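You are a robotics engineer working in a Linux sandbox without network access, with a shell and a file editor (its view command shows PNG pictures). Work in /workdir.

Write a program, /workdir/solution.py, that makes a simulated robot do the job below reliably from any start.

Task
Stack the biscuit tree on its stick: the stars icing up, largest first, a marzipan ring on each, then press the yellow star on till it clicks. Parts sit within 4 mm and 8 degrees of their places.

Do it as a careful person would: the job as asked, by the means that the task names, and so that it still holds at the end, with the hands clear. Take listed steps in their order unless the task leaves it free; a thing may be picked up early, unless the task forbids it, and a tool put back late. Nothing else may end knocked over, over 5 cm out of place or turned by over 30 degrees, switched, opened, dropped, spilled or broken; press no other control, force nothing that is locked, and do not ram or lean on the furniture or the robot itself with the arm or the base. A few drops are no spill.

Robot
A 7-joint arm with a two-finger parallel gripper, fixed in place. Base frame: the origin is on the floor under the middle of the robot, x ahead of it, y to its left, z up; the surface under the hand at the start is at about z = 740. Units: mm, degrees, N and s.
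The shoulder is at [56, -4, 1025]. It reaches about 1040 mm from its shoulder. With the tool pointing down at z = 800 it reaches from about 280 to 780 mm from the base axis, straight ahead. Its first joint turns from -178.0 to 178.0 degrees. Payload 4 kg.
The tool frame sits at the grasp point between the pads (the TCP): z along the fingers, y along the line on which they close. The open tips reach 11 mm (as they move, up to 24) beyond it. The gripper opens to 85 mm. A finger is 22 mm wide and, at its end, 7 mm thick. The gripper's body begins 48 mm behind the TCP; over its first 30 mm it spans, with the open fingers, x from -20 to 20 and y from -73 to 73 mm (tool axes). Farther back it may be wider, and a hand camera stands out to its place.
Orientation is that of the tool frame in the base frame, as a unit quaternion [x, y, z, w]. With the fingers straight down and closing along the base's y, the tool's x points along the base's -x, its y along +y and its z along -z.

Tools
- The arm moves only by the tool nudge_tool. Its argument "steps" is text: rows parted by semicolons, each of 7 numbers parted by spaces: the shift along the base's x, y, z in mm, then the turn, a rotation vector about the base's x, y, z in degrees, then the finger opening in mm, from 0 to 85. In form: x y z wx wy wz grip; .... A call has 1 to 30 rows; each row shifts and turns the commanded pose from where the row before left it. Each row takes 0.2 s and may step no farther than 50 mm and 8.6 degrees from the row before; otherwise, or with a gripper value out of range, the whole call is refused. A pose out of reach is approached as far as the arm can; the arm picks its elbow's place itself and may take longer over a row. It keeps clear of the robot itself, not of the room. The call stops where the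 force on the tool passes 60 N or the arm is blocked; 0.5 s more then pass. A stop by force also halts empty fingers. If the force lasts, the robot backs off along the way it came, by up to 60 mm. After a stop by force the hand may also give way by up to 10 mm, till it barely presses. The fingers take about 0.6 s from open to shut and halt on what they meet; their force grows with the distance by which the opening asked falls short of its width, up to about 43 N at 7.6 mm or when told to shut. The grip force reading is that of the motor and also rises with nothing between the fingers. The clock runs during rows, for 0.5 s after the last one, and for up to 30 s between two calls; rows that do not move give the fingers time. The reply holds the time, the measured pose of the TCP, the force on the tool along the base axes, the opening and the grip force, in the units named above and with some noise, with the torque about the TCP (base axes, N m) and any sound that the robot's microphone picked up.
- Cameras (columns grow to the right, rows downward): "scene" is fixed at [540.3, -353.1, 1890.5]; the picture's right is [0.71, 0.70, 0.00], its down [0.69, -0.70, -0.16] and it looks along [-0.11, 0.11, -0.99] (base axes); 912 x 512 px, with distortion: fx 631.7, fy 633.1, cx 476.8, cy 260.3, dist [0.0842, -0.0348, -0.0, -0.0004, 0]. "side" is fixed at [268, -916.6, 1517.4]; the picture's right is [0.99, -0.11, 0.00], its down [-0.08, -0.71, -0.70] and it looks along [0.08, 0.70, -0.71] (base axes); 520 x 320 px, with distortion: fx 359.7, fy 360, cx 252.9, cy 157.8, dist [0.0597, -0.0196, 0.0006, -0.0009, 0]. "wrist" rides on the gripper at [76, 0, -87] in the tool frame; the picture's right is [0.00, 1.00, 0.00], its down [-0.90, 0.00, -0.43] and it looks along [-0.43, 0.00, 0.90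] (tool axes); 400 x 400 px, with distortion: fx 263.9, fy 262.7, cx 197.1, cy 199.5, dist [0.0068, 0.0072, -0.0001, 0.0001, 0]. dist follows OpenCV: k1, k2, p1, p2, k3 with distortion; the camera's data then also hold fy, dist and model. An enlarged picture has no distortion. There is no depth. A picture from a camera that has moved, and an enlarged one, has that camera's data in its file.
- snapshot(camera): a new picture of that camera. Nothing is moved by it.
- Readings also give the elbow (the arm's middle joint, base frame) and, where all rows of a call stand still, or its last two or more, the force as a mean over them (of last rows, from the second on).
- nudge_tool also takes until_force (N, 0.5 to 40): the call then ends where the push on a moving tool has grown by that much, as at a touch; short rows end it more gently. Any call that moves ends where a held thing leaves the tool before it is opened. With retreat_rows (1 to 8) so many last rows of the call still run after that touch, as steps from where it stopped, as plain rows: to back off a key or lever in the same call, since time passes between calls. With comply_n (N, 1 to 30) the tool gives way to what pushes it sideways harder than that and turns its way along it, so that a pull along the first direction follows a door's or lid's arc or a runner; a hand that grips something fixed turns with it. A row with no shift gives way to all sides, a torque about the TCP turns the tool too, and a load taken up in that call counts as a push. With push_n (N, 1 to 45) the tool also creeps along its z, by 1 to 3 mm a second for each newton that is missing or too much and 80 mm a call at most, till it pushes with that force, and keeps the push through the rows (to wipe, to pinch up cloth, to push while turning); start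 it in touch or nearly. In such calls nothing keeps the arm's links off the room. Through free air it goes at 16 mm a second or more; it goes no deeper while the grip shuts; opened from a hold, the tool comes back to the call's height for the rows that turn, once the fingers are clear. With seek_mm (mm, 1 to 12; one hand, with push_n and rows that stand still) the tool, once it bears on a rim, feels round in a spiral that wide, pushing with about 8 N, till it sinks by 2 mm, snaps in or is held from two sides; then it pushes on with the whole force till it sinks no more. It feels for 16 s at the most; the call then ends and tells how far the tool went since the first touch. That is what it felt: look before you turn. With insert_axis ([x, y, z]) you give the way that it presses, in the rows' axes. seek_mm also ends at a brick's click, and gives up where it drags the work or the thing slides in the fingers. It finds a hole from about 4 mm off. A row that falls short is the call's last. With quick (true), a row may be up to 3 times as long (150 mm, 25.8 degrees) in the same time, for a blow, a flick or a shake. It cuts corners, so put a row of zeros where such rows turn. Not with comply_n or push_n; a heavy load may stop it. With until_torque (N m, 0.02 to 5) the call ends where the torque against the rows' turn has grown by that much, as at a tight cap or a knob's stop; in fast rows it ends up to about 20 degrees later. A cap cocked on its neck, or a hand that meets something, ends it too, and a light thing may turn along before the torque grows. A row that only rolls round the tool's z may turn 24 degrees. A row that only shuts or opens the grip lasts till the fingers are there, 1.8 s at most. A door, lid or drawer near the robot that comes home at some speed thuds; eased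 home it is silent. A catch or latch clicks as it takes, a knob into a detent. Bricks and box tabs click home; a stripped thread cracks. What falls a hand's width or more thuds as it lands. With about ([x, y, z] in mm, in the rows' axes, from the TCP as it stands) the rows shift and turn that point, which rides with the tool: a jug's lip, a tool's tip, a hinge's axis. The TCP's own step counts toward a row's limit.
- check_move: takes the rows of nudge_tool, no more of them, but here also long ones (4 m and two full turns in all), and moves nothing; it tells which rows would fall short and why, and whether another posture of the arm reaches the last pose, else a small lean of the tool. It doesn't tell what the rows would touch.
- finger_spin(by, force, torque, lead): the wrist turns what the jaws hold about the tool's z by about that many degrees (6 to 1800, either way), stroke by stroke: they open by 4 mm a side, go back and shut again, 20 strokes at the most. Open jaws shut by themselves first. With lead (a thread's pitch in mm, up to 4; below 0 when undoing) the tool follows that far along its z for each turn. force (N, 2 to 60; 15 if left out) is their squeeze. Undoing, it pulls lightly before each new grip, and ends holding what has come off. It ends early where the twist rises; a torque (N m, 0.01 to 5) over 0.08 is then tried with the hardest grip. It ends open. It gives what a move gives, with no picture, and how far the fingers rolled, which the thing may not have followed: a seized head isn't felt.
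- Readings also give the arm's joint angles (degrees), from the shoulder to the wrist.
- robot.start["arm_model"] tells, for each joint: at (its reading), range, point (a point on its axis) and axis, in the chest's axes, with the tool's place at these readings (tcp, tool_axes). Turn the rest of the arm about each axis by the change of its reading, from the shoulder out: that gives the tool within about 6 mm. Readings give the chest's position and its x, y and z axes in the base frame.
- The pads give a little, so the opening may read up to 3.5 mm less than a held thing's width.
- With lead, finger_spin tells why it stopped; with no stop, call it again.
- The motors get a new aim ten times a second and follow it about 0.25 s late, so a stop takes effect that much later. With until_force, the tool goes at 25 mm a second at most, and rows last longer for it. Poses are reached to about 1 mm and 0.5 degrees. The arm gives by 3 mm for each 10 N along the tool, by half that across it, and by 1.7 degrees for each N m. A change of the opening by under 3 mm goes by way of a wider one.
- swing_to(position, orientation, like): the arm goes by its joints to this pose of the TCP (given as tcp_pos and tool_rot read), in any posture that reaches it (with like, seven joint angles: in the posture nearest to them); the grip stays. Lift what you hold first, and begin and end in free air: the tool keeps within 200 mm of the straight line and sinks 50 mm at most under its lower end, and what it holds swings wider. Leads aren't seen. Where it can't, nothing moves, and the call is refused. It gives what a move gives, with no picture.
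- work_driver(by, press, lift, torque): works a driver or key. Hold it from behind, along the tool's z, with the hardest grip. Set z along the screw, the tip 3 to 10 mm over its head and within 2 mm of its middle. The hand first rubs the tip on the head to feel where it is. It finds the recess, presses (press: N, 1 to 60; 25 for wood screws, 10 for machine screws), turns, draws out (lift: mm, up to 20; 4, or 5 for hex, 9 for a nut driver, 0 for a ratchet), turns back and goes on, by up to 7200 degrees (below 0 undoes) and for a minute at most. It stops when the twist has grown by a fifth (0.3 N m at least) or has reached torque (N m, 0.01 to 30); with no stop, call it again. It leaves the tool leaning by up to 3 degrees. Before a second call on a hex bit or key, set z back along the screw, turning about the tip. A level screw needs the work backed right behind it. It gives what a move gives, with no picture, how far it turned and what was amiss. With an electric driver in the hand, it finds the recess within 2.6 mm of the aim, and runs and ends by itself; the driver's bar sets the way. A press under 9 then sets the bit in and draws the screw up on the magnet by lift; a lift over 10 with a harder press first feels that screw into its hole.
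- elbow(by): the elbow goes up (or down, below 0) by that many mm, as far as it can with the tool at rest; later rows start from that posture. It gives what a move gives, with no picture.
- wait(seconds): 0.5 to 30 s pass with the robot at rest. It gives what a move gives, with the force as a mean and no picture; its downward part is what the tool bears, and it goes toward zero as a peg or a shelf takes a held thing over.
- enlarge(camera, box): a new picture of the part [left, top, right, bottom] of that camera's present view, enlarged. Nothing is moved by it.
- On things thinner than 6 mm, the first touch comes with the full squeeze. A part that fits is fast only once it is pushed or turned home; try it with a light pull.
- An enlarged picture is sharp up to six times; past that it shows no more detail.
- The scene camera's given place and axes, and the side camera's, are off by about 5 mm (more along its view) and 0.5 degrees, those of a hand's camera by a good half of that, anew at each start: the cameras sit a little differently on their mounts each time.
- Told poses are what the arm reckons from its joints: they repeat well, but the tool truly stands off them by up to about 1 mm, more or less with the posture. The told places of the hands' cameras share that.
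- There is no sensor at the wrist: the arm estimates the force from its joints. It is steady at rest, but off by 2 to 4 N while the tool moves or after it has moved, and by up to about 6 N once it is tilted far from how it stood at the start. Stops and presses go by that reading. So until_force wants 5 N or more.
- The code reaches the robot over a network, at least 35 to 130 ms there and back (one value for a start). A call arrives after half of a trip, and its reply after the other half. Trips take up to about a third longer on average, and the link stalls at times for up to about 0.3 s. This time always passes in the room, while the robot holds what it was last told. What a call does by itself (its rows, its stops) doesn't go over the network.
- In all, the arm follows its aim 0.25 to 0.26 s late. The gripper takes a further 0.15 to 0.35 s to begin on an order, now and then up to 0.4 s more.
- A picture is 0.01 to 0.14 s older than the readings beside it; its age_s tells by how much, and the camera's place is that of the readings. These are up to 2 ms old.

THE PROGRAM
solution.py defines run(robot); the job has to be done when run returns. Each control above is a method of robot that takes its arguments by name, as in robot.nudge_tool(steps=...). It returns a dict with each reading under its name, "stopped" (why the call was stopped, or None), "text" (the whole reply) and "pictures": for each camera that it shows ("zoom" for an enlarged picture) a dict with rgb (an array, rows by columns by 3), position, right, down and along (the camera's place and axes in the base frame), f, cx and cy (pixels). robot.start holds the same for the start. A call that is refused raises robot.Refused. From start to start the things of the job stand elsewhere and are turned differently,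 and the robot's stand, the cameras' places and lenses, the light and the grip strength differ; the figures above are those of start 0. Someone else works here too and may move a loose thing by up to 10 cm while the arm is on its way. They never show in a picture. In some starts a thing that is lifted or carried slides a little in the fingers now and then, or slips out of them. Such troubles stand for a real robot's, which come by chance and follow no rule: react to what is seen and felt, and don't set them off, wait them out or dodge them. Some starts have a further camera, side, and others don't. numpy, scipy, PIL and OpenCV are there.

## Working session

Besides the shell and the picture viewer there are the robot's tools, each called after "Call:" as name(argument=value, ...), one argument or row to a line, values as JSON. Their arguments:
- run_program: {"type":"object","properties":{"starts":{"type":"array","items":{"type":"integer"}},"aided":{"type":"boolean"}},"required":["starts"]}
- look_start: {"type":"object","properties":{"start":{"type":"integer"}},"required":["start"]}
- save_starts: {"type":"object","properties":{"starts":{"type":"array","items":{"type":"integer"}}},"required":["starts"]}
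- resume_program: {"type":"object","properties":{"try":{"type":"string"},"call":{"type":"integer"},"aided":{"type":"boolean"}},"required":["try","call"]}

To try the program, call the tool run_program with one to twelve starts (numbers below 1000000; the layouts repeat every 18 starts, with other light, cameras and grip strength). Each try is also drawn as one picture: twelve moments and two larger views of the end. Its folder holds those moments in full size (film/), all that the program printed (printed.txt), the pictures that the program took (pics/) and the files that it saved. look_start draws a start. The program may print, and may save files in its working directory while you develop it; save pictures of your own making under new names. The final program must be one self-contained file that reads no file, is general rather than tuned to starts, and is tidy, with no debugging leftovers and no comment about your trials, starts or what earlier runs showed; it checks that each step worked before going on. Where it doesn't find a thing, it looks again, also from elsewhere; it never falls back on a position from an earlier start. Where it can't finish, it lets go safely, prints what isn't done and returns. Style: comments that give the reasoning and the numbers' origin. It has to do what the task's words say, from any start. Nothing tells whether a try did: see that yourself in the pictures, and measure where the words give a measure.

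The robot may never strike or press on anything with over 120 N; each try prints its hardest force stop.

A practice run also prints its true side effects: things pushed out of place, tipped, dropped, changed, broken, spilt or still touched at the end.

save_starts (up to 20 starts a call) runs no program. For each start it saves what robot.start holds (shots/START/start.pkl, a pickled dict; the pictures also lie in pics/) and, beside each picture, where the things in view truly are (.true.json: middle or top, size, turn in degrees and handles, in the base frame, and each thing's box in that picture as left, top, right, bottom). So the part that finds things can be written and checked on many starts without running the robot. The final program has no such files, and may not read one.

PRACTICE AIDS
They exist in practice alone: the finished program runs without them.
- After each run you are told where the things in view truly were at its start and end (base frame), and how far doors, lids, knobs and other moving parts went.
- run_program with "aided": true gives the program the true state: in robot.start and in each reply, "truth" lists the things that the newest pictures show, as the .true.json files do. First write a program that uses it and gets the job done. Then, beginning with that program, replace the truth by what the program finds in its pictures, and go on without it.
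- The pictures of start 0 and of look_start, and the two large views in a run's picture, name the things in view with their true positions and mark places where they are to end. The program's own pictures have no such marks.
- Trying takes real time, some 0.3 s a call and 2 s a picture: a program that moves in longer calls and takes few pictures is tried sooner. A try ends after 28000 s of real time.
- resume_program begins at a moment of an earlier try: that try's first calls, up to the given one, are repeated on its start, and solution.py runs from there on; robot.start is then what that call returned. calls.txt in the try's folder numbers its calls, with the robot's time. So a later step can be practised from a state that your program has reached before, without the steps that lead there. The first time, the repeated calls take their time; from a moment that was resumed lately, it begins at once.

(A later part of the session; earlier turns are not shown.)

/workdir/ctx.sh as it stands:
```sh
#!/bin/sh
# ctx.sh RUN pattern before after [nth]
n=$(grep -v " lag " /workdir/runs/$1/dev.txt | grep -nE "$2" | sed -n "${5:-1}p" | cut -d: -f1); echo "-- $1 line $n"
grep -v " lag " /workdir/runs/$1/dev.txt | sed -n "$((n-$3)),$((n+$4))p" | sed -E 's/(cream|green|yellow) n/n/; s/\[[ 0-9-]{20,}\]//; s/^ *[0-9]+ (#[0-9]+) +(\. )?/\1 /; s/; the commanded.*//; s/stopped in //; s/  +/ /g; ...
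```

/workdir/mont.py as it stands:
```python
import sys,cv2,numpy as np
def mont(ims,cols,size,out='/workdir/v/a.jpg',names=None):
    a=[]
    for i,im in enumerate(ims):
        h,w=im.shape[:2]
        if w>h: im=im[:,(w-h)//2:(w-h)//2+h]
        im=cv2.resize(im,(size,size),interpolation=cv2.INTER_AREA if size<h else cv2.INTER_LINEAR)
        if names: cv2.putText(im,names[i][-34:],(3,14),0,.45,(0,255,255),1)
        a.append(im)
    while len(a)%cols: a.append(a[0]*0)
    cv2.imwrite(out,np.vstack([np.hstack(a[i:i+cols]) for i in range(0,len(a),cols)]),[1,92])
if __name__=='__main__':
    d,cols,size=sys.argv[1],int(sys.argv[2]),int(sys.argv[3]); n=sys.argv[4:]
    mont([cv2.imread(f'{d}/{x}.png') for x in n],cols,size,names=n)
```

```bash
cd /workdir && cat runs/033_start47/printed.txt | head -30; ls runs/033_start47; python3 dev.py 033_start47 3 480 31-36; grep -v " lag " runs/033_start47/dev.txt | sed -n 84,110p | cut -c1-260
```

```text
stacked 0 real 354 cpu 77
calls.txt
dev.txt
film
film.png
log.pkl
pics
printed.txt
solution.py
  113 #77 sight 33_sight_0 green n1 m0.86 p[ 580.7 -183.6  787.8] d[ 0.  0. -0.] tilt0.3
  113 #77 sinks True star108 z -144.6 slid [-0.01 0.00 -0.01] tilt 0.0
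  113 #78    . nudge [592.3, -139.2, 797.1] F [0.6, -0.8, -0.7] g 51.2 0.1 [-20  53 -29  83  50  62  53] !! heard: crash stopped in row 4: the held thing left the tool; the commanded pose is now the measured one
  114 #79    . nudge [592.2, -139.5, 796.9] F [0.9, -1.2, -0.3] g 62.4 0.1 [-20  53 -29  83  50  62  53] 
  115 #80    . nudge [592.2, -139.4, 796.8] F [0.6, -0.8, -0.4] g 62.4 0.3 [-20  53 -29  83  50  62  53] 
  116 #81    . nudge [592.2, -139.1, 827.0] F [-1.2, -1.4, -0.3] g 61.9 0.0 [-20  50 -30  82  48  65  55] 
  117 #82 sees_seated False 34_sees_seated_0 green n6 m0.36 p[ 579.1 -181.9  766.2] d[-0.7  0.9  1.4] tilt1.8
  117 #83 follow_stand [ 577.8 -185.9  927.8] 35_follow_stand_0 red n1 m0.61 p[ 577.8 -185.9  739.8] d[-2.  -3.1 -0. ] tilt0.0
  117 #84    . nudge [560.6, -86.5, 990.6] F [-0.7, -1.2, -0.8] g 85.1 0.2 [-22  33 -40  84  42  76  73] 
  121 #85 sees_seated False 36_sees_seated_0 green n6 m0.28 p[ 579.4 -185.7  766.4] d[1.6 0.2 1.6] tilt4.4
  121 #86 follow_stand [ 577.8 -185.9  927.8] 37_follow_stand_0 red n1 m0.53 p[ 577.8 -186.1  739.8] d[-0.  -0.2 -0. ] tilt0.0
  121 #87    . nudge [530.9, -242.4, 981.5] F [0.4, -0.4, 0.3] g 85.1 0.1 [-39  35  -6  71 -11  77 -53] 
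  128 #88    . nudge [527.4, -273.8, 990.5] F [0.4, 0.9, 0.2] g 85.1 0.0 [-42  36   0  69 -20  80 -74] 
  130 #89 sees_seated False 38_sees_seated_0 green n6 m0.34 p[ 578.4 -186.8  766.6] d[ 0.6 -0.9  1.9] tilt5.4
  130 #90    . nudge [527.0, -274.0, 1008.7] F [1.2, 0.6, -0.7] g 85.1 0.1 [-42  36   0  67 -20  82 -75] 
  131 #91    . swing [396.8, 50.2, 1048.3] F [0.0, 0.2, -1.4] g 85.1 0.1 [  4   5  -5 101   0  74  -2] 
  136 #92 take_stock 2 boards 36 clutter s58[778 144]1.0 s78[870 -53]1.0 s48[ 442 -148]1.0 s98[ 210 -389]1.0 s88[ 503 -397]1.0 s68[ 300 -465]1.0 t41[ 361 -413]0.8 r24[ 419 -484]0.9 r24[ 181 -262]1.0 r24[ 290 -217]1.0 r24[ 370 -199]1.0 r24[381 -84]1.0 r24[986  
  136 #92 add False
  136 #93    . swing [239.9, -379.1, 1007.6] F [1.0, 0.0, -1.2] g 85.1 0.1 [ -47   23    1   90   23   78 -119] 
  144 #95 inspect 41_inspect_0 green n6 m0.94 p[ 213.6 -393.9  753.6] d[0.3 0.2 8.7] tilt12.1
  144 #96    . swing [396.8, 49.6, 1048.3] F [1.0, 0.1, -0.9] g 85.1 0.1 [  4   5  -5 101   0  74  -1] 
  153 #97 take_stock 2 boards 36 clutter s58[778 144]1.0 s78[870 -53]1.0 s48[ 442 -148]1.0 s98[ 213 -393]1.0 s88[ 503 -397]1.0 s68[ 300 -465]1.0 t41[ 361 -413]1.0 r24[ 419 -484]0.9 r24[ 181 -262]1.0 r24[ 290 -217]1.0 r24[ 370 -197]1.0 r24[381 -84]1.0 r24[986  
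  153 #98    . swing [487.1, -370.5, 1007.7] F [-0.7, -0.8, -0.2] g 85.1 0.0 [-34  22   2  92  14  44 -32] 
  157 #100 inspect 44_inspect_0 green n3 m0.99 p[ 504.4 -398.5  762.9] d[-0.1 -0.1 -1.5] tilt0.2
  157 #101    . swing [901.7, 74.3, 1007.8] F [0.2, -0.7, 0.9] g 85.1 0.1 [ 10  52   1  49  22  39 -44] 
  162 #103 inspect 46_inspect_0 wood n45 m0.19 p[1047.4   60.4  762.7] d[-13.8  19.7  -0.1] tilt22.2
  162 #104    . swing [906.6, 118.3, 1008.4] F [-0.2, 0.2, 0.3] g 85.1 0.1 [  9  60   0  26   6  59 -11] 
```

View /workdir/v/a.jpg

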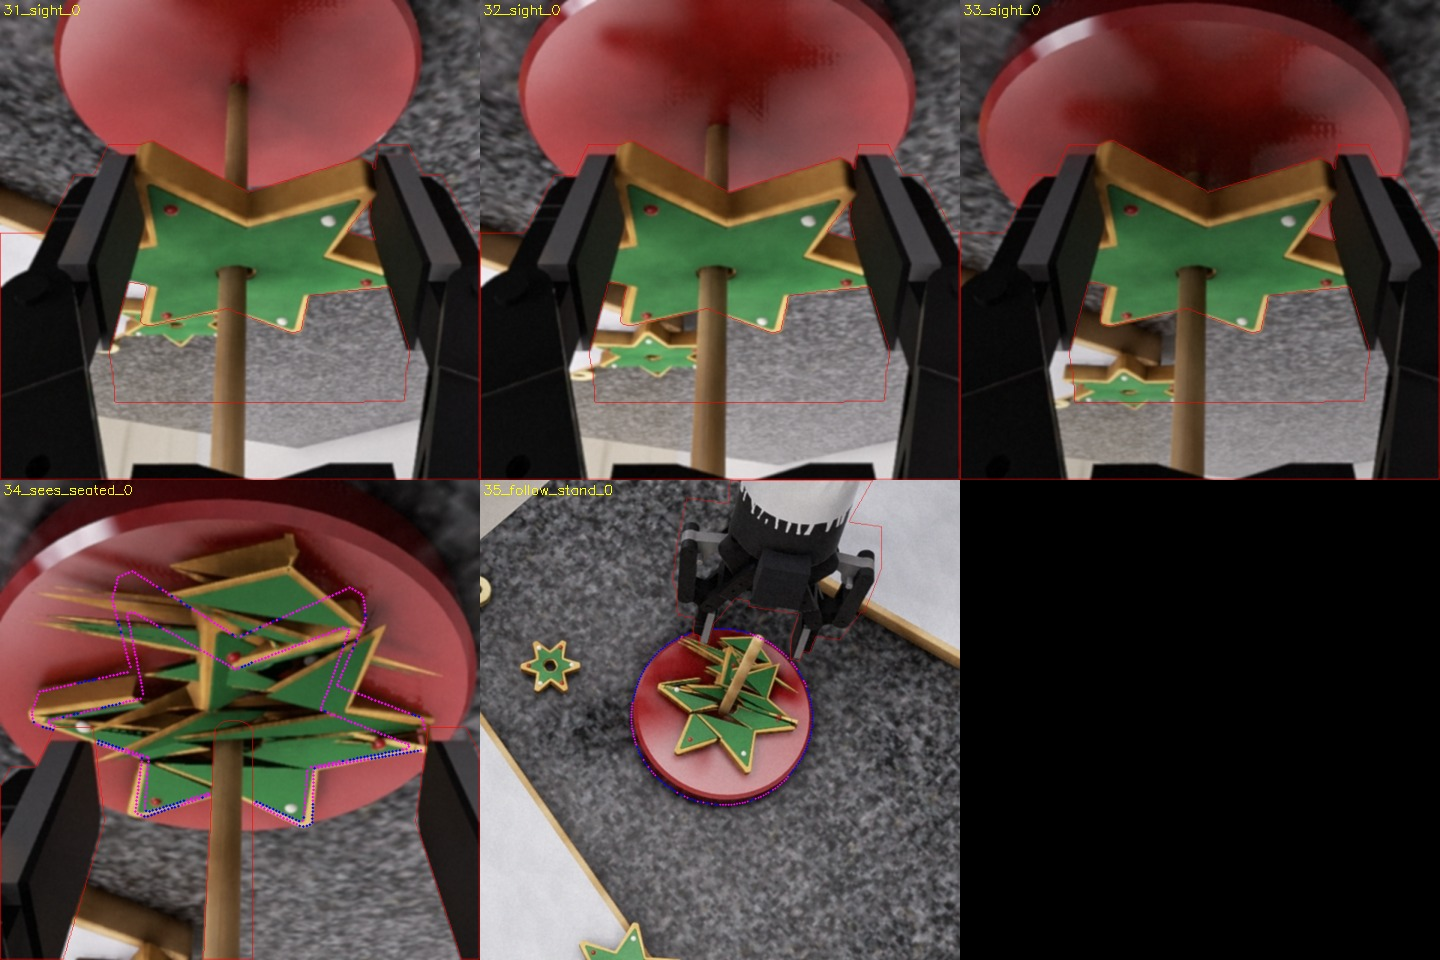

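```bash
cd /workdir && grep -H " sinks " runs/03[0-3]_*/dev.txt | grep -E "star(108|98|88)" | awk '{n++; t=$NF; if (t>0.9) print} END {print n}' | sed -E 's/runs\///; s/\/dev.txt://; s/  +/ /g' | cut -c1-110
```

```text
031_start7 344 #239 sinks False star88 z -5.6 slid [0.03 -0.03 2.81] tilt 4.4
032_start35 482 #329 sinks True star88 z -85.7 slid [-0.15 0.15 -2.62] tilt 4.3
033_start36 97 #57 sinks False star108 z -5.9 slid [0.21 -0.06 1.20] tilt 1.7
033_start39 106 #73 sinks False star108 z -5.7 slid [0.08 -0.02 4.09] tilt 5.4
033_start39 114 #84 sinks False star108 z -5.2 slid [0.06 -0.12 3.18] tilt 4.1
033_start39 181 #132 sinks False star108 z -5.3 slid [0.31 0.17 2.63] tilt 3.5
033_start39 188 #143 sinks False star108 z -5.2 slid [0.20 0.11 2.26] tilt 3.0
033_start39 196 #154 sinks False star108 z -5.1 slid [0.24 0.04 2.90] tilt 3.8
549
```

```bash
cd /workdir && grep -v " lag " runs/033_start39/dev.txt | grep -E "calibrate|align|stand_from|follow_stand|aim_from|sinks|over_tip|plan|crash|MISHAP" | sed -E 's/(cream|green|yellow) n/n/; s/  +/ /g' | cut -c1-200 | head -60
```

```text
 14 #9 stand_from_above 2_stand_from_above_0 red n1 m0.94 p[625.3 -95.8 727.8] d[ -3.7 1.2 -12.2] tilt0.0
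 50 #29 calibrate [1.6 2.1 1.1] [0.2, -0.14, 0.3] tip [ 626.4 -100.5 927.9]
4_calibrate_0 wood n2 m0.91 p[624. -98.6 933.9] d[1.5 2.6 5.9] tilt0.2
5_calibrate_0 wood n2 m0.95 p[ 625.7 -102.8 928.6] d[-1.7 1.4 0.6] tilt0.0
6_calibrate_0 wood n2 m0.84 p[622.2 -97.9 932.9] d[-3.2 5. 4.9] tilt0.5
7_calibrate_0 wood n2 m0.76 p[629.7 -99.6 934.6] d[4. 0.7 6.6] tilt0.3
8_calibrate_0 wood n2 m0.88 p[627.4 -99.8 934.4] d[2. 0.6 6.4] tilt1.6
9_calibrate_0 wood n2 m0.83 p[ 628.5 -102.4 932.3] d[ 2.3 -2. 4.5] tilt0.4
10_calibrate_0 wood n2 m0.73 p[ 626.7 -100.1 928.1] d[0.4 0.4 0.2] tilt0.2
11_calibrate_0 wood n2 m0.85 p[ 624.9 -101.8 929.6] d[-1.5 -1.3 1.7] tilt0.2
12_calibrate_0 wood n2 m0.77 p[ 624.8 -102.2 933.3] d[-1.5 -1.7 5.4] tilt0.5
 58 #32 stand_from_above 14_stand_from_above_0 red n1 m0.92 p[625.3 -95.8 727.8] d[ -3.7 1.1 -12.2] tilt0.0
 58 #33 align_scene True [ 1.1 -4.7 12. ] 15_align_scene_0 wood n2 m0.70 p[ 627.8 -102.2 927.9] d[ 1.4 -1.6 0. ] tilt0.2
 63 #37 plan star 108 cost 0.2 lean 20 width 57 q[ 9. 60. 0. 62. 23. 51. 105.]
 97 #64 follow_stand [ 626.4 -100.5 927.9] 21_follow_stand_0 red n1 m0.92 p[ 626.6 -100.7 739.9] d[ 0.1 -0.2 -0. ] tilt0.0
 102 #66 over_tip 22_sight_0 n1 m0.82 p[ 627.2 -100.3 976.6] d[-0. 0.1 0. ] tilt0.3 wood n2 m0.76 p[ 625.4 -100.5 927.7] d[-1. 0. -0.2] tilt0.0
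 103 #69 aim_from_above star108 corr[0.57 1.41 0.00] wristtip[-0.21 -1.01 -0.17] 24_aim_from_above_0 n1 m0.91 p[ 625.7 -100.5 938.2] d[-0.5 0.3 0. ] tilt0.4
 106 #73 sinks False star108 z -5.7 slid [0.08 -0.02 4.09] tilt 5.4
 107 #75 follow_stand [ 626.4 -100.5 927.9] 26_follow_stand_0 red n1 m0.73 p[ 626.2 -100.4 739.9] d[-0.2 0.1 -0. ] tilt0.0
 109 #77 over_tip 27_sight_0 n1 m0.80 p[ 626.9 -100.4 976.7] d[-0.1 0.2 0.2] tilt0.1 wood n2 m0.78 p[ 625.3 -100.7 928.1] d[-1.1 -0.2 0.3] tilt0.1
 111 #80 aim_from_above star108 corr[0.28 1.64 0.00] wristtip[0.02 -1.14 0.29] 29_aim_from_above_0 n1 m0.94 p[ 624.7 -100.6 939. ] d[-0.6 0.2 0. ] tilt0.3
 114 #84 sinks False star108 z -5.2 slid [0.06 -0.12 3.18] tilt 4.1
 115 #86 follow_stand [ 626.4 -100.5 927.9] 31_follow_stand_0 red n1 m0.76 p[ 626.2 -100.3 739.9] d[-0.2 0.2 -0. ] tilt0.0
 115 #86 MISHAP over_tip it is held so that it can't go down the stick | 31_follow_stand_0 red n1 m0.76 p[ 626.2 -100.3 739.9] d[-0.2 0.2 -0. ] tilt0.0
 138 #96 plan star 108 cost 1.7 lean 20 width 57 q[-23. 68. 0. 47. 0. 86. 1.]
 170 #123 follow_stand [ 626.4 -100.5 927.9] 36_follow_stand_0 red n1 m0.97 p[ 626.6 -100.5 739.9] d[ 0.2 -0. -0. ] tilt0.0
 176 #125 over_tip 37_sight_0 n1 m0.83 p[625.9 -99.8 976.6] d[ 0.3 0.4 -0.3] tilt0.2 wood n2 m0.73 p[ 626. -100.8 928.1] d[-0.4 -0.3 0.2] tilt0.1
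 178 #128 aim_from_above star108 corr[-0.34 -1.58 0.00] wristtip[-0.36 0.26 0.18] 39_aim_from_above_0 n1 m0.94 p[625. -99.2 938.7] d[-0.9 1.2 0. ] tilt0.3
 181 #132 sinks False star108 z -5.3 slid [0.31 0.17 2.63] tilt 3.5
 182 #134 follow_stand [ 626.4 -100.5 927.9] 41_follow_stand_0 red n1 m0.73 p[ 626.4 -100.3 739.9] d[-0. 0.2 -0. ] tilt0.0
 184 #136 over_tip 42_sight_0 n1 m0.89 p[ 626.9 -101. 976.6] d[0.1 0. 0. ] tilt0.1 wood n2 m0.62 p[ 626.3 -100.4 928.2] d[-0.1 0.2 0.3] tilt0.1
 186 #139 aim_from_above star108 corr[-0.45 -1.41 0.00] wristtip[0.11 0.13 0.34] 44_aim_from_above_0 n1 m0.96 p[625.4 -99.3 939.3] d[-1. 0.9 0. ] tilt0.2
 188 #143 sinks False star108 z -5.2 slid [0.20 0.11 2.26] tilt 3.0
 190 #145 follow_stand [ 626.4 -100.5 927.9] 46_follow_stand_0 red n1 m0.75 p[ 626.4 -100.3 739.9] d[-0. 0.2 -0. ] tilt0.0
 192 #147 over_tip 47_sight_0 n1 m0.92 p[ 626.2 -100.7 976.9] d[ 0. 0. -0.] tilt0.3 wood n2 m0.65 p[ 626.1 -100.4 928.3] d[-0.3 0.2 0.4] tilt0.0
 193 #150 aim_from_above star108 corr[-0.21 -1.78 0.00] wristtip[0.03 0.31 0.44] 49_aim_from_above_0 n1 m0.97 p[ 624.2 -100.4 939. ] d[-1.2 0.8 0. ] tilt0.4
 196 #154 sinks False star108 z -5.1 slid [0.24 0.04 2.90] tilt 3.8
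 197 #156 follow_stand [ 626.4 -100.5 927.9] 51_follow_stand_0 red n1 m0.76 p[ 626.4 -100.3 739.9] d[ 0. 0.2 -0. ] tilt0.0
 197 #156 MISHAP over_tip it is held so that it can't go down the stick | 51_follow_stand_0 red n1 m0.76 p[ 626.4 -100.3 739.9] d[ 0. 0.2 -0. ] tilt0.0
 218 #166 plan star 108 cost 1.3 lean 20 width 57 q[-29. 66. 0. 52. -8. 81. -22.]
 249 #193 follow_stand [ 626.4 -100.5 927.9] 56_follow_stand_0 red n1 m0.91 p[ 626.6 -100.7 739.9] d[ 0.2 -0.2 -0. ] tilt0.0
 254 #195 over_tip 57_sight_0 n1 m0.85 p[ 625.9 -100.8 976.5] d[ 0.1 0.3 -0.3] tilt0.6 wood n2 m0.67 p[626. -99.6 929. ] d[-0.4 0.9 1.2] tilt0.0
 256 #198 aim_from_above star108 corr[-0.91 -1.92 0.00] wristtip[0.68 0.70 1.14] 59_aim_from_above_0 n1 m0.94 p[624.8 -98.8 939.3] d[-1.1 0.6 0. ] tilt0.1
 258 #201 . nudge [615.6, -144.4, 947.0] F [0.5, 0.6, 0.4] g 48.1 0.1 [-30 41 -9 69 -15 71 -84] !! heard: crash stopped in row 1: the held thing left the tool; the commanded pose is now the measured o
 259 #202 MISHAP sight it slipped out of the fingers | 60_sight_0 n1 m0.04 p[ 625.6 -100.9 926.1] d[-1.6 0.2 -2.7] tilt1.3
 259 #203 MISHAP sight it slipped out of the fingers | 61_sight_0 n1 m0.04 p[ 626.7 -101.4 925.8] d[-0.5 -0.3 -2.9] tilt0.4
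 262 #207 follow_stand [ 626.4 -100.5 927.9] 62_follow_stand_0 red n1 m0.88 p[ 626.8 -100.2 739.9] d[ 0.4 0.3 -0. ] tilt0.0
 264 #210 follow_stand [ 626.4 -100.5 927.9] 64_follow_stand_0 red n1 m0.88 p[ 626.5 -100.7 739.9] d[ 0.1 -0.1 -0. ] tilt0.0
 507 #328 MISHAP add it is nowhere to be seen | 137_survey_0 red n1 m0.87 p[ 626.6 -100.1 739.9] d[ 0.2 0.4 -0. ] tilt0.0
```

```bash
cd /workdir && cat st.py; cat > cs.py <<'E'
import re,glob,sys,numpy as np
for f in sorted(glob.glob('runs/%s/dev.txt'%sys.argv[1])):
    t=open(f).read()
    al=re.search(r'align_scene (\w+) .*wood n\d+ (m\S+) p\[.*?\] d(\[.*?\])',t)
    rows=[(m[0],[float(x) for x in m[1].split()]) for m in re.findall(r'aim_from_above (\w+) corr\[(.*?)\]',t)]
    s=np.array([c for n,c in rows if n[:4]=='star' and any(c)]).reshape(-1,3)
    print(f[5:-8],al and al.groups(),'| along',' '.join('%.1f'%x for x in s[:,0]),'| side',' '.join('%.1f'%x for x in s[:,1]))
E
python3 cs.py '03[23]_*'; python3 dev.py 033_start39 3 480 15 22 23 24 25 59
```

```text
import re,glob,sys,numpy as np
np.set_printoptions(precision=2,suppress=True,linewidth=200)
V=lambda s:np.array(s.split(),float)
from collections import defaultdict
A=defaultdict(list); S=defaultdict(list); L=[]
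for g in sys.argv[1:]:
  for f in sorted(glob.glob(f'runs/{g}/dev.txt')):
    lags=[]
    for l in open(f):
        m=re.search(r'lag \[(.*?)\]',l)
        if m: lags.append(V(m[1]))
        m=re.search(r'aim_from_above ([a-z]+)(\d+) corr\[(.*?)\] wristtip\[(.*?)\](?:.* m([\d.]+))?',l)
        cl=lambda k,s:k+('L' if k=='star' and int(s)>70 else '')
        if m: A[cl(m[1],m[2])].append(np.r_[V(m[3])[:2],V(m[4]),float(m[5] or 0)])
        m=re.search(r'sinks (\w+) ([a-z]+)(\d+) z (\S+) slid \[(.*?)\] tilt (\S+)',l)
        if m:
            e=float(m[4])>-7.2
            S[cl(m[2],m[3]),e].append(np.r_[m[1]=='True',V(m[5]),float(m[6])])
            if e: L.append(np.r_[lags[-1]-lags[-2],lags[-2]-lags[-3],lags[-3]-lags[-4],lags[-1]])
for k,a in A.items():
    a=np.array(a); u=(a[:,:2]!=0).any(1); w=(a[:,2:5]!=0).any(1); print(k,len(a),'used',u.sum(),'mean',a[u,:2].mean(0),'sd',a[u,:2].std(0),'max',abs(a[u,:2]).max(0,initial=0),'| tip',w.sum(),a[w,2:5].mean(0),a[w,2:5].std(0),'m',np.percentile(a[:,5],[0,20,50]))
for k,a in S.items():
    a=np.array(a); ok=a[:,0]>0; print(k,len(a),'ok',ok.sum(),'mean',a[ok,1:].mean(0),'sd',a[ok,1:].std(0),'max',a[ok,1:].max(0))
print('lag rms',np.sqrt((np.array(L)**2).mean(0)))
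032_start19 ('True', 'm0.84', '[2.5 0.  0. ]') | along 0.9 0.4 1.4 0.6 2.0 1.1 1.6 | side 0.2 -0.3 0.2 -0.2 -0.1 -0.2 -0.1
032_start23 ('True', 'm0.85', '[-0.2  0.1 -0. ]') | along 1.9 0.7 0.5 1.6 1.4 0.9 1.2 | side 0.1 -0.1 0.0 0.2 0.2 0.2 0.0
032_start24 ('True', 'm0.76', '[ 0.8 -2.4  0. ]') | along -0.1 1.3 0.2 1.0 1.4 0.8 1.0 | side 0.5 0.3 -0.1 -0.2 0.1 0.4 -0.8
032_start27 ('True', 'm0.93', '[ 0.5  1.3 -0. ]') | along 0.9 -0.1 0.6 1.0 1.4 0.8 0.9 | side 0.2 0.3 -0.0 0.1 0.1 -0.3 -0.0
032_start30 ('True', 'm0.81', '[ 1.5 -0.8  0. ]') | along 1.1 0.8 0.6 0.2 1.4 0.5 1.6 | side 0.1 0.3 -0.2 0.1 -0.5 -0.4 0.3
032_start31 ('True', 'm0.75', '[0.8 1.3 0. ]') | along 1.0 0.7 0.7 1.3 1.7 -0.3 0.6 | side -0.1 0.1 0.0 -0.6 0.3 0.2 -0.5
032_start33 ('True', 'm0.89', '[ 0.4 -1.   0. ]') | along 0.6 0.4 -0.3 1.3 1.1 0.8 0.8 | side 0.2 -0.4 0.3 0.7 0.4 -0.1 0.1
032_start35 ('True', 'm0.83', '[1.  1.2 0. ]') | along 0.3 0.6 0.5 0.9 1.9 1.0 1.1 | side 0.5 0.5 0.1 -0.2 -0.0 -0.1 -0.2
033_start36 ('True', 'm0.90', '[-0.3  0.8 -0. ]') | along 1.2 1.9 0.6 0.2 0.8 1.3 2.3 0.6 | side -0.2 -0.4 -0.4 0.1 0.3 0.1 -0.2 0.2
033_start38 ('True', 'm0.76', '[0.3 0.4 0. ]') | along 0.1 0.5 0.3 1.0 0.9 0.5 0.9 | side 0.1 0.2 -0.0 0.2 -0.8 -0.3 0.0
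033_start39 ('True', 'm0.70', '[ 1.4 -1.6  0. ]') | along 0.6 0.3 -0.3 -0.5 -0.2 -0.9 | side 1.4 1.6 -1.6 -1.4 -1.8 -1.9
033_start40 ('True', 'm0.73', '[-1.2  0.   0. ]') | along 0.9 0.8 0.7 0.6 1.0 | side -0.6 -0.3 -0.9 0.5 0.4
033_start43 ('True', 'm0.86', '[ 0.4  0.6 -0. ]') | along 0.8 0.3 0.2 0.8 1.2 0.5 0.9 | side -0.2 0.0 0.2 0.1 0.3 0.2 0.2
033_start44 ('True', 'm0.89', '[-1.  -0.2  0. ]') | along 1.7 0.9 1.0 0.6 1.4 1.3 | side 0.3 -0.0 0.3 0.2 -0.0 -0.0
033_start46 ('True', 'm0.81', '[ 0.2 -0.1 -0. ]') | along -0.0 0.5 0.2 0.7 1.4 0.9 0.3 | side 0.6 -0.1 0.1 0.2 -0.1 -0.2 -0.3
033_start47 ('True', 'm0.90', '[-1.6 -0.6 -0. ]') | along 0.9 | side -0.1
033_start50 ('True', 'm0.86', '[-0.3 -0.7  0. ]') | along 0.6 0.9 0.4 1.0 1.6 0.8 0.1 | side -0.3 0.1 -0.4 -0.4 -0.2 0.1 -0.3
033_start52 ('True', 'm0.82', '[-0.4 -0.7  0. ]') | along 0.9 1.2 1.5 0.6 1.4 1.6 0.9 | side 0.0 0.2 0.0 -0.2 0.4 0.9 0.3
```

View /workdir/v/a.jpg

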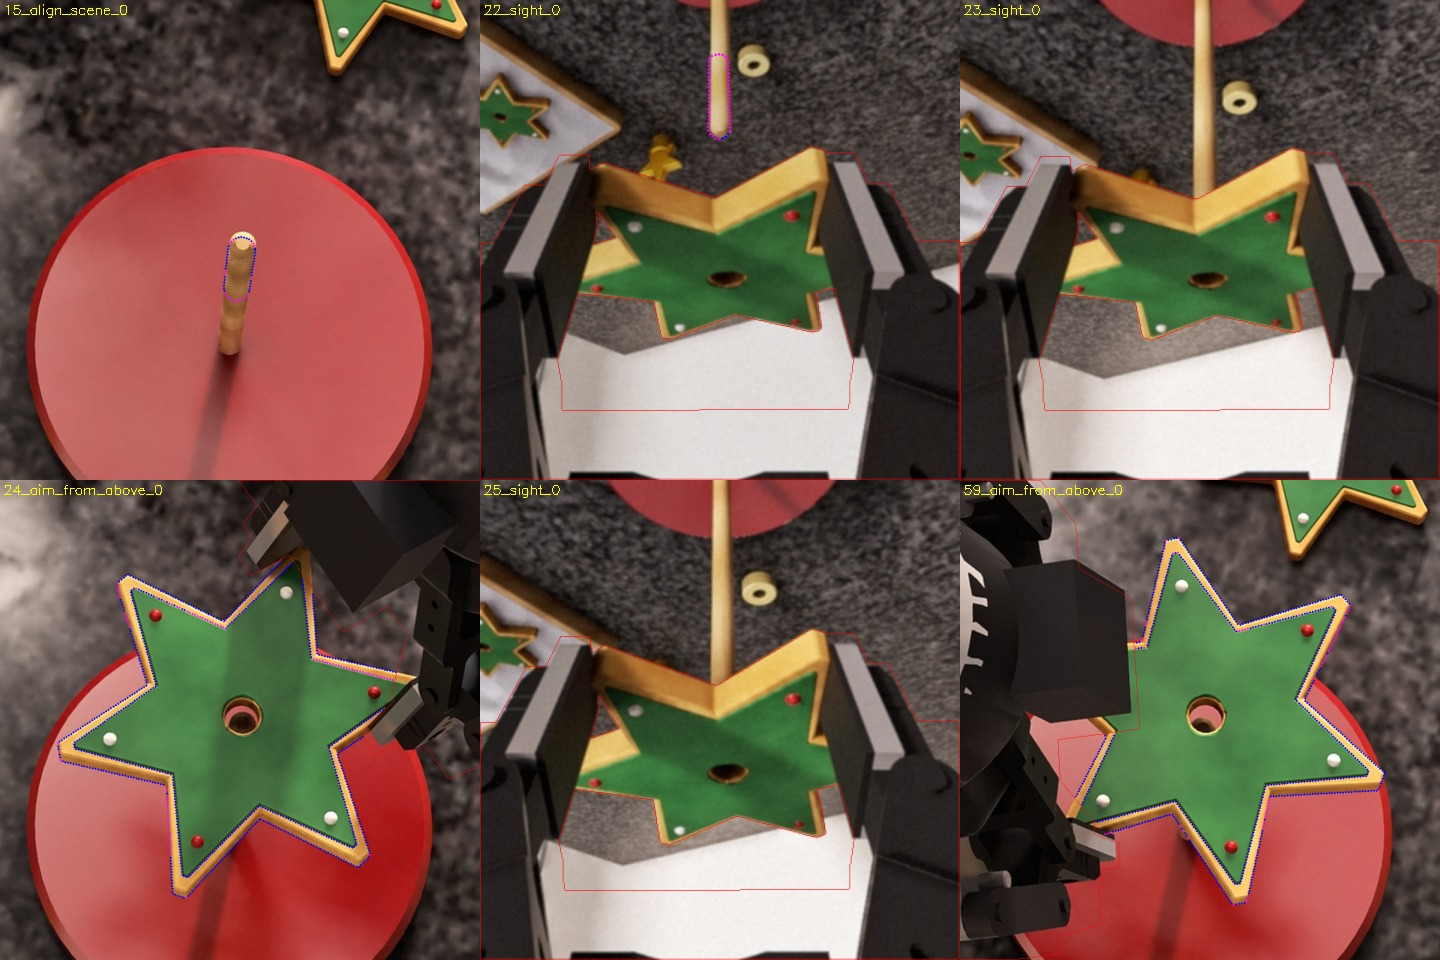

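```bash
cd /workdir && W=150 ./ctx.sh 033_start39 crash 24 0 | grep nudge; cat src/b_vision.py
```

```text
#179 nudge [577.3, -231.8, 763.8] F [1.5, 2.1, 0.2] g 68.1 0.0 
#180 nudge [577.3, -231.8, 763.8] F [1.4, 1.8, 0.3] g 68.1 0.1 
#181 nudge [577.4, -231.9, 764.0] F [1.2, 1.9, 0.3] g 56.8 12.4 
#182 nudge [577.4, -231.9, 764.0] F [1.4, 2.0, 0.3] g 56.8 12.5 
#183 nudge [577.4, -231.9, 763.9] F [1.8, 1.6, 0.2] g 68.1 0.0 
#184 nudge [577.4, -231.9, 763.9] F [2.1, 1.4, 0.7] g 68.1 0.1 
#185 nudge [577.5, -232.0, 763.9] F [1.3, 2.2, 3.4] g 56.8 13.0 
#186 nudge [577.5, -232.0, 763.8] F [1.7, 2.2, 3.5] g 56.8 13.8 
#187 nudge [576.9, -232.2, 763.0] F [1.4, 1.2, 1.8] g 68.1 0.0 
#188 nudge [577.1, -232.2, 763.3] F [1.2, 1.0, 2.5] g 68.1 0.0 
#189 nudge [577.1, -232.3, 763.4] F [0.3, 1.4, 2.8] g 56.8 16.6 
#190 nudge [577.1, -232.3, 763.4] F [0.4, 1.5, 2.6] g 56.8 17.3 
#191 nudge [577.1, -232.3, 803.3] F [1.2, 0.7, 0.8] g 56.8 16.5 
#194 nudge [614.3, -143.5, 994.9] F [0.9, 1.4, -1.1] g 56.8 16.9 
#196 nudge [614.3, -142.7, 957.5] F [0.5, 0.7, -1.0] g 56.8 17.1 
#199 nudge [615.9, -144.9, 955.1] F [1.7, 0.1, 0.0] g 56.8 17.3 
#200 nudge [615.7, -144.5, 951.0] F [0.3, 1.2, -0.6] g 56.8 17.0 
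#201 nudge [615.6, -144.4, 947.0] F [0.5, 0.6, 0.4] g 48.1 0.1 !! heard: crash row 1: the held thing left the tool


# ---------------------------------------------------------------------------------------------- pictures
def ramp(value, low, high):
    return np.clip((value - low) / (high - low), 0, 1)


def sample(image, uv):
    uv = uv.astype(np.float32)
    return cv2.remap(image, uv[..., 0], uv[..., 1], cv2.INTER_LINEAR, borderMode=cv2.BORDER_REPLICATE)


def disc(diameter):
    size = 2 * int(diameter / 2) + 1
    return cv2.getStructuringElement(cv2.MORPH_ELLIPSE, (size, size))


def told_camera(picture):
    axes = np.array([picture["right"], picture["down"], picture["along"]]).T
    return Pose(Rotation.from_matrix(axes).as_matrix(), picture["position"])


class View:
    """A picture with its camera. Colours are judged by log ratios, which exposure leaves alone."""

    def __init__(self, picture, camera, cast=(0, 0)):
        self.camera = camera
        self.f = np.array([picture["f"], picture.get("fy", picture["f"])])
        self.centre = np.array([picture["cx"], picture["cy"]]) - 0.5      # told from the first pixel's corner
        self.k = picture.get("dist", (0, 0))[:2]
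        self.rgb = cv2.GaussianBlur(np.asarray(picture["rgb"], np.float32), (0, 0), 0.7)
        log = np.log(self.rgb + 8)                                        # the 8 quietens grain in the dark
        self.redness = log[..., 0] - log[..., 1] - np.float32(cast[0])
        self.yellowness = log[..., 1] - log[..., 2] - np.float32(cast[1])
        self.size = np.array(self.rgb.shape[1::-1])
        self.hidden = np.zeros(self.rgb.shape[:2], np.uint8)
        self.colours = {}

    def colour(self, name):
        """How well each pixel matches a material, 0 to 1. Limits lie midway between the materials' colours."""
        if name not in self.colours:
            a, b = self.redness, self.yellowness
            lemon = 0.5 * b - a                    # about 0 for wood and for warm light, 0.08 for marzipan
            self.colours[name] = {
                "green": lambda: ramp(-a, 0.06, 0.22) * ramp(b, 0.03, 0.12),
                "red": lambda: ramp(a - 1.5 * np.abs(b), 0.1, 0.25),
                "cream": lambda: ramp(b, 0.07, 0.14) * ramp(lemon, 0.015, 0.05) * ramp(a, -0.12, -0.06)
                * ramp(-b, -1.1, -0.8),
                "yellow": lambda: ramp(lemon, 0.16, 0.28) * ramp(a, -0.12, -0.04),
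                "pale yellow": lambda: ramp(lemon, 0.04, 0.12) * ramp(b, 0.25, 0.45) * ramp(a, -0.12, -0.04),
                "wood": lambda: ramp(b, 0.1, 0.22) * ramp(a, 0.02, 0.08),
                "baked": lambda: ramp(b, 0.15, 0.3),
                "crust": lambda: ramp(a + b, 0.42, 0.56) * ramp(a, 0.06, 0.12) * ramp(-np.abs(lemon - 0.04), -0.2, -0.14),
            }[name]().astype(np.float32)
        return self.colours[name]

    def depth(self, points):
        return (np.asarray(points) - self.camera.p) @ self.camera.R[:, 2]

    def scale(self, point):
        """Pixels to the millimetre at a point."""
        return self.f[0] / max(self.depth(point), 1.0)

    def project(self, points, camera=None):
        local = (camera or self.camera).inv()(points)
        xy = local[..., :2] / np.maximum(local[..., 2:], 1.0)
        r2 = np.minimum((xy ** 2).sum(-1, keepdims=True), 1.5)
        return self.centre + self.f * xy * (1 + self.k[0] * r2 + self.k[1] * r2 ** 2)

    def on_level(self, uv, z):
        """Where the rays through these pixels meet the level z."""
        xy = seen = (np.asarray(uv, float) - self.centre) / self.f
        for _ in range(4):
            r2 = (xy ** 2).sum(-1, keepdims=True)
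            xy = seen / (1 + self.k[0] * r2 + self.k[1] * r2 ** 2)
        ray = xy @ self.camera.R[:, :2].T + self.camera.R[:, 2]
        return self.camera.p + ray * (z - self.camera.p[2]) / np.minimum(ray[..., 2:], -1e-3)

    def box(self, points):
        """A square of the picture that holds these points; none is so small that it is enlarged over six times."""
        uv, full = self.project(points), self.size.min()
        side = int(np.clip(np.ptp(uv, axis=0).max(), full / 6, full))
        corner = np.clip((uv.min(0) + uv.max(0) - side) / 2, 0, self.size - side).astype(int)
        return [*corner.tolist(), *(corner + side).tolist()]

    def paint(self, pieces, mask=None):
        mask = np.zeros_like(self.hidden) if mask is None else mask
        for piece in pieces:
            uv = np.clip(self.project(piece), -4000, 4000)
            cv2.fillConvexPoly(mask, cv2.convexHull(np.round(uv * 8).astype(np.int32)), 1, shift=3)
        return mask

    def hide(self, pieces):
        self.paint(pieces, self.hidden)

    def lookup(self, mask, uv):
        u, v = np.moveaxis(np.clip(np.round(uv), 0, self.size - 1).astype(int), -1, 0)
        return mask[v, u]

    def shows(self, uv, border=3):
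        return ((uv >= border) & (uv < self.size - border)).all(-1) & (self.lookup(self.hidden, uv) == 0)

    def blobs(self, mask):
        """The pixels (column, row) of each connected patch."""
        count, labels, stats, _ = cv2.connectedComponentsWithStats(mask.astype(np.uint8))
        for i in range(1, count):
            left, top, width, height, area = stats[i]
            if area >= 10:
                yield np.argwhere(labels[top:top + height, left:left + width] == i)[:, ::-1] + [left, top]

    def grey_cast(self, around):
        """The colour cast, from the grey counter and the white paper that fill most of the work area."""
        grid = np.mgrid[-250:250:8, -250:250:8, 0:1].reshape(3, -1).T + around
        uv = self.project(grid)
        uv = uv[self.shows(uv)]
        rgb = self.lookup(self.rgb, uv)
        uv = uv[(rgb.min(1) > 25) & (rgb.max(1) < 245)]
        return [np.median(self.lookup(ratio, uv)) for ratio in (self.redness, self.yellowness)]


# ---------------------------------------------------------------------------------------------- outline fit
def outline(view, pieces):
    """Points, 3 px apart or more, on the visible outline of a union of convex pieces, with outward normals."""
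    points, normals = [], []
    for piece in pieces:
        uv = view.project(piece)
        hull = cv2.convexHull(uv.astype(np.float32), returnPoints=False)[:, 0]
        after = np.roll(hull, -1)
        side = uv[after] - uv[hull]
        ends = np.r_[0, np.cumsum(norm(side))]
        along = np.arange(0.5, ends[-1], max(3.0, ends[-1] / 200))
        i = np.searchsorted(ends, along) - 1
        share = (along - ends[i]) / norm(side)[i]
        near, far = view.depth(piece[hull[i]]), view.depth(piece[after[i]])
        share = (share * near / (share * near + (1 - share) * far))[:, None]      # undo the perspective
        points.append(piece[hull[i]] * (1 - share) + piece[after[i]] * share)
        normals.append(unit(side[i][:, ::-1] * [1, -1]))
    points, normals = np.vstack(points), np.vstack(normals)
    uv = view.project(points)
    keep = view.shows(uv + 2 * normals) & view.shows(uv - 2 * normals)
    if len(pieces) > 1:
        keep &= view.lookup(view.paint(pieces), uv + 1.8 * normals) == 0
    return points[keep], normals[keep]


def find_edges(view, shape, pose, reach):
    """Search across the expected outline for the real one: a sharp step that has the thing's colour inside.

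    Returns the outline's points, their normals, the pixels found, and which points found any."""
    result = []
    steps = np.arange(-reach - 4.0, reach + 5.0)
    for colour, pieces in shape:
        points, normals = outline(view, [pose(piece) for piece in pieces])
        if len(points) == 0:
            continue
        uv = view.project(points)
        line = uv[:, None] + steps[:, None] * normals[:, None]
        rgb, match = sample(view.rgb, line), sample(view.colour(colour), line)
        slope = norm(np.roll(rgb, -1, 1) - np.roll(rgb, 1, 1))
        inside = np.maximum(np.roll(match, 1, 1), (np.roll(match, 2, 1) + np.roll(match, 3, 1)) / 2)
        outside = np.minimum(np.roll(match, -2, 1), np.roll(match, -3, 1))
        peak = (slope >= np.roll(slope, 1, 1)) & (slope > np.roll(slope, -1, 1))
        # The polished counter mirrors things, so the same colour outside weakens an edge but doesn't rule it out.
        score = peak * slope / (slope + 15) * inside * (1 - 0.7 * outside) * view.shows(line)
        score *= (np.abs(steps) <= reach) * (1 - 0.3 * (steps / reach) ** 2)
        rows, best = np.arange(len(uv)), np.clip(score.argmax(1), 1, len(steps) - 2)
        before, at, behind = (slope[rows, best + d] for d in (-1, 0, 1))
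        offset = steps[best] + np.clip(0.5 * (behind - before) / np.maximum(2 * at - before - behind, 1e-3), -1, 1)
        result.append((points, normals, uv + offset[:, None] * normals, score[rows, best] > 0.12))
    if not result:
        return np.zeros((0, 3)), np.zeros((0, 2)), np.zeros((0, 2)), np.zeros(0, bool)
    return [np.concatenate(column) for column in zip(*result)]


def off_outline(uv, pixels):
    """How far pixels lie outside the convex outline of the points uv."""
    hull = uv[cv2.convexHull(uv.astype(np.float32), returnPoints=False)[:, 0]]
    normals = unit((np.roll(hull, -1, 0) - hull)[:, ::-1] * [1, -1])
    return (pixels @ normals.T - (hull * normals).sum(1)).max(1)


def spread(shift, turning, axes=np.eye(3)):
    """A pose's covariance from standard deviations (mm, degrees) along and about the given axes."""
    both = np.kron(np.eye(2), axes)
    return both @ np.diag(np.r_[np.ones(3) * shift, np.ones(3) * turning] ** 2) @ both.T


Fit = namedtuple("Fit", "pose cov match")       # match: the share of the outline that lies on a real edge


def best_of(fits):
    return max(fits, key=lambda found: found.match)


def centred(view, shape, pose, search):
    """Slide a shape across the view, by up to search mm, to where it best covers its colour."""
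    colour, pieces = shape[0]
    scale = view.scale(pose.p)
    reach = int(min(search * scale, 150)) + 1
    inside = view.paint([pose(piece) for piece in pieces])
    template = 2 * inside.astype(np.float32) - cv2.dilate(inside, disc(min(6 * scale, 30) + 2))
    evidence = np.pad((view.colour(colour) - 0.5) * (view.hidden == 0), reach)
    score = cv2.matchTemplate(evidence, template, cv2.TM_CCORR)
    offsets = np.moveaxis(np.indices(score.shape)[::-1], 0, -1) - reach
    shift = offsets.reshape(-1, 2)[(score - 0.1 * norm(offsets)).argmax()]
    return pose.moved(view.camera.R[:, :2] @ shift / scale)


def fit(view, shape, guess, cov, search, slack=2.5):
    """Move a shape from a guess, known within cov, until its outline lies on the picture's edges.

    The guess may be search mm off across the view; once centred, its outline may be slack mm off."""
    scale = view.scale(guess.p)
    # A seventh unknown: blur and glare move all edges in or out a little, which is not to be read as distance.
    prior, swell = np.linalg.inv(block_diag(cov, (0.4 + 0.04 * scale) ** 2)), 0.0
    pose = centred(view, shape, guess, search) if search else guess
    close = max(1.0, 0.25 * scale)               # px; the shapes are true to about a quarter of a millimetre
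    for reach in np.geomspace(np.clip(slack * scale, 3 * close, 60), 3 * close, 7).round().astype(int):
        points, normals, edges, found = find_edges(view, shape, pose, reach)
        if found.sum() < 8:
            return Fit(guess, cov, 0.0)
        local, normals, edges = pose.inv()(points[found]), normals[found], edges[found]
        for softness in (reach / 2, reach / 3, reach / 5):
            points = pose(local)
            miss = ((edges - view.project(points)) * normals).sum(1) - swell
            seen = view.camera.inv()(points)
            pull = np.c_[normals, -(normals * seen[:, :2]).sum(1) / seen[:, 2]] * view.f[0] / seen[:, 2:]
            pull = pull @ view.camera.R.T
            J = np.c_[pull, np.radians(np.cross(points - pose.p, pull)), np.ones(len(pull))]
            # Neighbouring edge points err alike, so together they count as 30 independent ones.
            weight = min(1, 30 / len(miss)) / (softness ** 2 + miss ** 2) * 4
            information = prior + J.T @ (J * weight[:, None])
            drift = np.r_[pose.p - guess.p, turn_of(pose.R @ guess.R.T), swell]
            step = np.linalg.solve(information, J.T @ (weight * miss) - prior @ drift)
            pose, swell = Pose(turn(step[3:6]) @ pose.R, pose.p + step[:3]), swell + step[6]
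    miss = ((edges - view.project(pose(local))) * normals).sum(1) - np.clip(swell, -close, close)
    return Fit(pose, np.linalg.inv(information)[:6, :6], (np.abs(miss) < close).sum() / len(found))


def refit(view, part, guess, cov, search, slack=2.5):
    """A fit for a part whose distance is well known. Should it look 0.4 mm larger, that hardly moves it nearer."""
    ray = np.r_[guess.p - view.camera.p, 0, 0, 0] * 0.4 / (part.size / 2)
    unsure = np.outer(ray, ray)
    from_below = (view.camera.p - guess.p) @ guess.R[:, 2] < 0           # then no icing shows
    found = fit(view, shape_of(part)[-1:] if from_below else shape_of(part), guess, cov + unsure, search, slack)
    drift = np.r_[found.pose.p - guess.p, turn_of(found.pose.R @ guess.R.T)]
    return found._replace(pose=found.pose.moved(-(unsure @ np.linalg.solve(cov + unsure, drift))[:3]))
```

```bash
cd /workdir && grep -n "def find_tip" -A32 src/c_finding.py; grep -n "def stick_shape" -A8 src/a_shapes.py; cat sf.py; python3 sf.py '03[23]_*' | tail -30
```

```text
117:def find_tip(view, tip, cov, length):
118-    """The stick's tip, within 14 mm of where it is thought to be, and the pixels of its outline; or None twice."""
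119-    stick, best = stick_shape(length), (0.5, None, None)
120-    # Beside the wooden rim of a board it is hard to find by colour, so it is also tried where it should be.
121-    for search in (0, 14):
122-        found = fit(view, stick, Pose(p=tip), cov, search, slack=3.5)
123-        points, _, edges, ok = find_edges(view, stick, found.pose, 3)
124-        below = -found.pose.inv()(points)[:, 2]
125-        if found.match > best[0] and ok[below < 3].sum() > max(2, (below < 3).sum() / 2):
126-            best = found.match + 0.03, found, edges[ok & (below < length - 1)]
127-    return best[1:]
128-
129-
130-def fit_board(view, board, span):
131-    """Shift a board by up to span mm to where its wooden rim is most yellow against its paper.
132-
133-    Returns the pose and the share of the rim that was seen to be so."""
134-    s = np.linspace(-0.9, 0.9, 24)
135-    lines = [np.vstack([np.c_[s * x, s * 0 + k * y, s * 0] for k in (1, -1)] +
136-                       [np.c_[s * 0 + k * x, s * y, s * 0] for k in (1, -1)]) + BOARD[2] * UP
137-             for x, y in (BOARD[:2] / 2 - BOARD_RIM / 2, BOARD[:2] / 2 - BOARD_RIM - 3.5)]
138-    for span in (span, span / 3, span / 9):
139-        shifts = level_grid(0, span, span / 4).reshape(-1, 3)
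140-        poses = [Pose(rz(yaw) @ board.R, board.p + shift) for yaw in np.linspace(-1, 1, 5) * span / 5 for shift in shifts]
141-        rim, paper = (view.project(np.array([pose(line) for pose in poses])) for line in lines)
142-        step = (sample(view.yellowness, rim) - sample(view.yellowness, paper)) * view.shows(rim)
143-        step = np.clip(step, 0, 0.6) * ramp(sample(view.rgb, paper)[..., 2] / (sample(view.rgb, rim)[..., 2] + 1), 1, 1.2)
144-        # What the picture doesn't show stays as it was.
145-        best = np.argmax(step.mean(1) - [4e-4 * norm(pose(lines[0]) - board(lines[0])).mean() for pose in poses])
146-        board = poses[best]
147-    return board, (step[best] > 0.08).mean()
148-
149-
152:def stick_shape(length):
153-    """So much of the stick's upper end, from its tip."""
154-    return [("wood", [lathe([(STICK_RADIUS, -length), (STICK_RADIUS, -2.4), (2.2, 0)], 48)])]
155-
156-
157-BASE_SHAPE = [("red", [lathe([(BASE_RADIUS, 1), (BASE_RADIUS, BASE_HEIGHT - 2), (BASE_RADIUS - 2, BASE_HEIGHT)], 48)])]
158-
159-
160-def tip_reach(opening):
# star / ring grip forces per run
import re,glob,sys
for g in sys.argv[1:]:
  for f in sorted(glob.glob(f'runs/{g}/dev.txt')):
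    L=open(f).read().split('\n'); shut=None; out=[]; rings=[]; cur=None; last=None
    for l in L:
        m=re.search(r' g (\S+) (\S+) ',l)
        if m:
            last=(float(m[1]),float(m[2]))
            if cur is None and last[0]<3: shut=last[1]
        m=re.search(r'plan (\w+) (\S+) cost (\S+) lean (\S+) width (\S+)',l)
        if m: cur=m.groups()
        if re.search(r'#\d+ take ',l):
            if cur[0]=='star': out.append('%s/%s/%s:%.1f'%(cur[1],cur[3],cur[4],last[1]))
            if cur[0]=='ring': rings.append('%.1f'%last[1])
    print(f.split('/')[1],'shut',shut,' '.join(out),'| R',' '.join(rings))
032_start19 shut 30.9 108/20/57:16.0 98/20/52:16.3 88/25/47:11.6 78/25/42:11.8 68/40/68:12.2 58/25/58:12.2 48/35/48:11.5 | R 2.3 3.1 3.1 2.2 2.3 2.1 2.6
032_start23 shut 35.3 108/45/57:16.4 98/20/52:12.7 88/20/47:12.8 78/30/42:8.3 68/40/68:8.4 58/25/58:9.2 48/25/48:8.5 | R 0.9 1.7 3.2 3.4 1.2 4.2 3.1
032_start24 shut 21.6 108/20/57:15.6 98/20/52:13.7 88/25/47:13.1 78/25/42:10.4 68/40/68:10.9 68/40/68:10.5 58/25/58:10.5 48/40/48:10.8 | R 2.8 2.0 2.9 2.8 1.9 1.4 2.7
032_start27 shut 18.3 108/20/57:15.7 98/20/52:14.7 88/20/47:12.7 78/25/42:9.8 68/40/68:10.1 58/35/58:10.6 48/25/48:10.3 | R 2.6 1.2 2.0 2.6 1.9 0.9 1.1
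032_start30 shut 22.7 108/20/57:15.8 98/20/52:12.9 88/20/47:13.2 78/25/42:13.3 68/40/68:13.4 58/25/58:13.5 48/25/48:13.9 | R 2.3 1.9 1.7 2.1 1.9 1.2 2.5
032_start31 shut 26.7 108/20/57:15.6 98/20/52:13.4 88/20/47:12.8 78/25/42:10.8 68/40/68:10.6 58/25/58:10.2 48/25/48:10.2 | R 2.6 2.0 0.9 2.1 2.5 1.9 2.2
032_start33 shut 30.0 108/20/57:15.0 98/20/52:14.6 88/25/47:10.2 78/25/42:8.5 68/30/37:9.2 58/25/58:11.5 48/25/48:12.3 | R 2.9 1.4 1.2 1.7 3.7 1.0 1.9
032_start35 shut 26.1 108/20/57:15.6 98/20/52:15.5 88/20/47:15.5 88/20/47:15.8 78/25/42:15.5 68/40/68:16.2 58/25/58:15.3 48/25/48:15.4 | R 1.6 1.8 2.1 1.7 1.3 2.0 1.7 2.1 1.7 2.8
033_start36 shut 16.3 108/20/57:15.5 98/20/52:15.2 88/20/47:15.7 78/25/42:15.0 68/10/37:14.6 58/45/32:14.9 48/25/48:15.6 | R 2.6 0.8 0.9 1.4 2.1 1.3 0.3
033_start38 shut 20.8 108/20/57:20.6 98/20/52:14.9 88/25/47:12.9 78/75/42:12.2 78/25/42:12.7 68/40/68:12.3 58/-30/58:12.5 48/25/48:12.7 | R 3.3 1.7 1.3 2.5 2.1 1.5 1.2
033_start39 shut 18.4 108/20/57:17.1 108/20/57:17.2 108/20/57:16.5 | R 
033_start40 shut 19.8 108/20/57:15.1 98/20/52:12.6 88/20/47:12.8 78/25/42:10.0 68/40/68:10.3 58/10/58:10.9 48/25/48:10.5 | R 1.7 2.0 1.7 0.7 2.2 1.8 0.6
033_start43 shut 27.3 108/20/57:16.2 98/20/52:12.8 98/20/52:13.1 88/20/47:12.9 78/30/42:12.7 68/40/68:13.5 58/10/58:16.2 48/25/48:13.0 | R 1.8 2.0 1.6 2.3 1.4 3.6 3.2
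033_start44 shut 19.4 108/20/57:16.2 98/20/52:14.0 88/20/47:13.5 78/25/42:13.9 68/40/68:13.8 58/15/58:13.5 48/25/48:13.9 | R 1.5 1.5 2.3 1.9 0.8 1.4 1.7
033_start46 shut 25.2 108/20/57:16.8 98/20/52:14.0 88/20/47:13.2 78/25/42:13.2 68/40/68:13.5 58/75/58:13.4 58/25/58:13.1 48/-55/48:13.4 | R 2.5 2.0 1.0 3.1 2.1 3.4 3.2
033_start47 shut 17.4 108/20/57:17.2 | R 
033_start50 shut 19.3 108/20/57:18.0 98/20/52:13.8 88/25/47:13.9 78/25/42:14.4 68/40/68:13.4 58/25/58:13.9 48/-45/48:13.6 | R 2.4 0.5 2.1 2.1 2.5 1.4 2.2
033_start52 shut 15.9 108/20/57:16.2 98/20/52:13.2 88/25/47:14.2 78/25/42:13.8 68/40/68:12.6 58/35/58:14.3 48/25/48:12.5 | R 2.3 2.4 1.1 1.5 3.4 2.6 3.0
```

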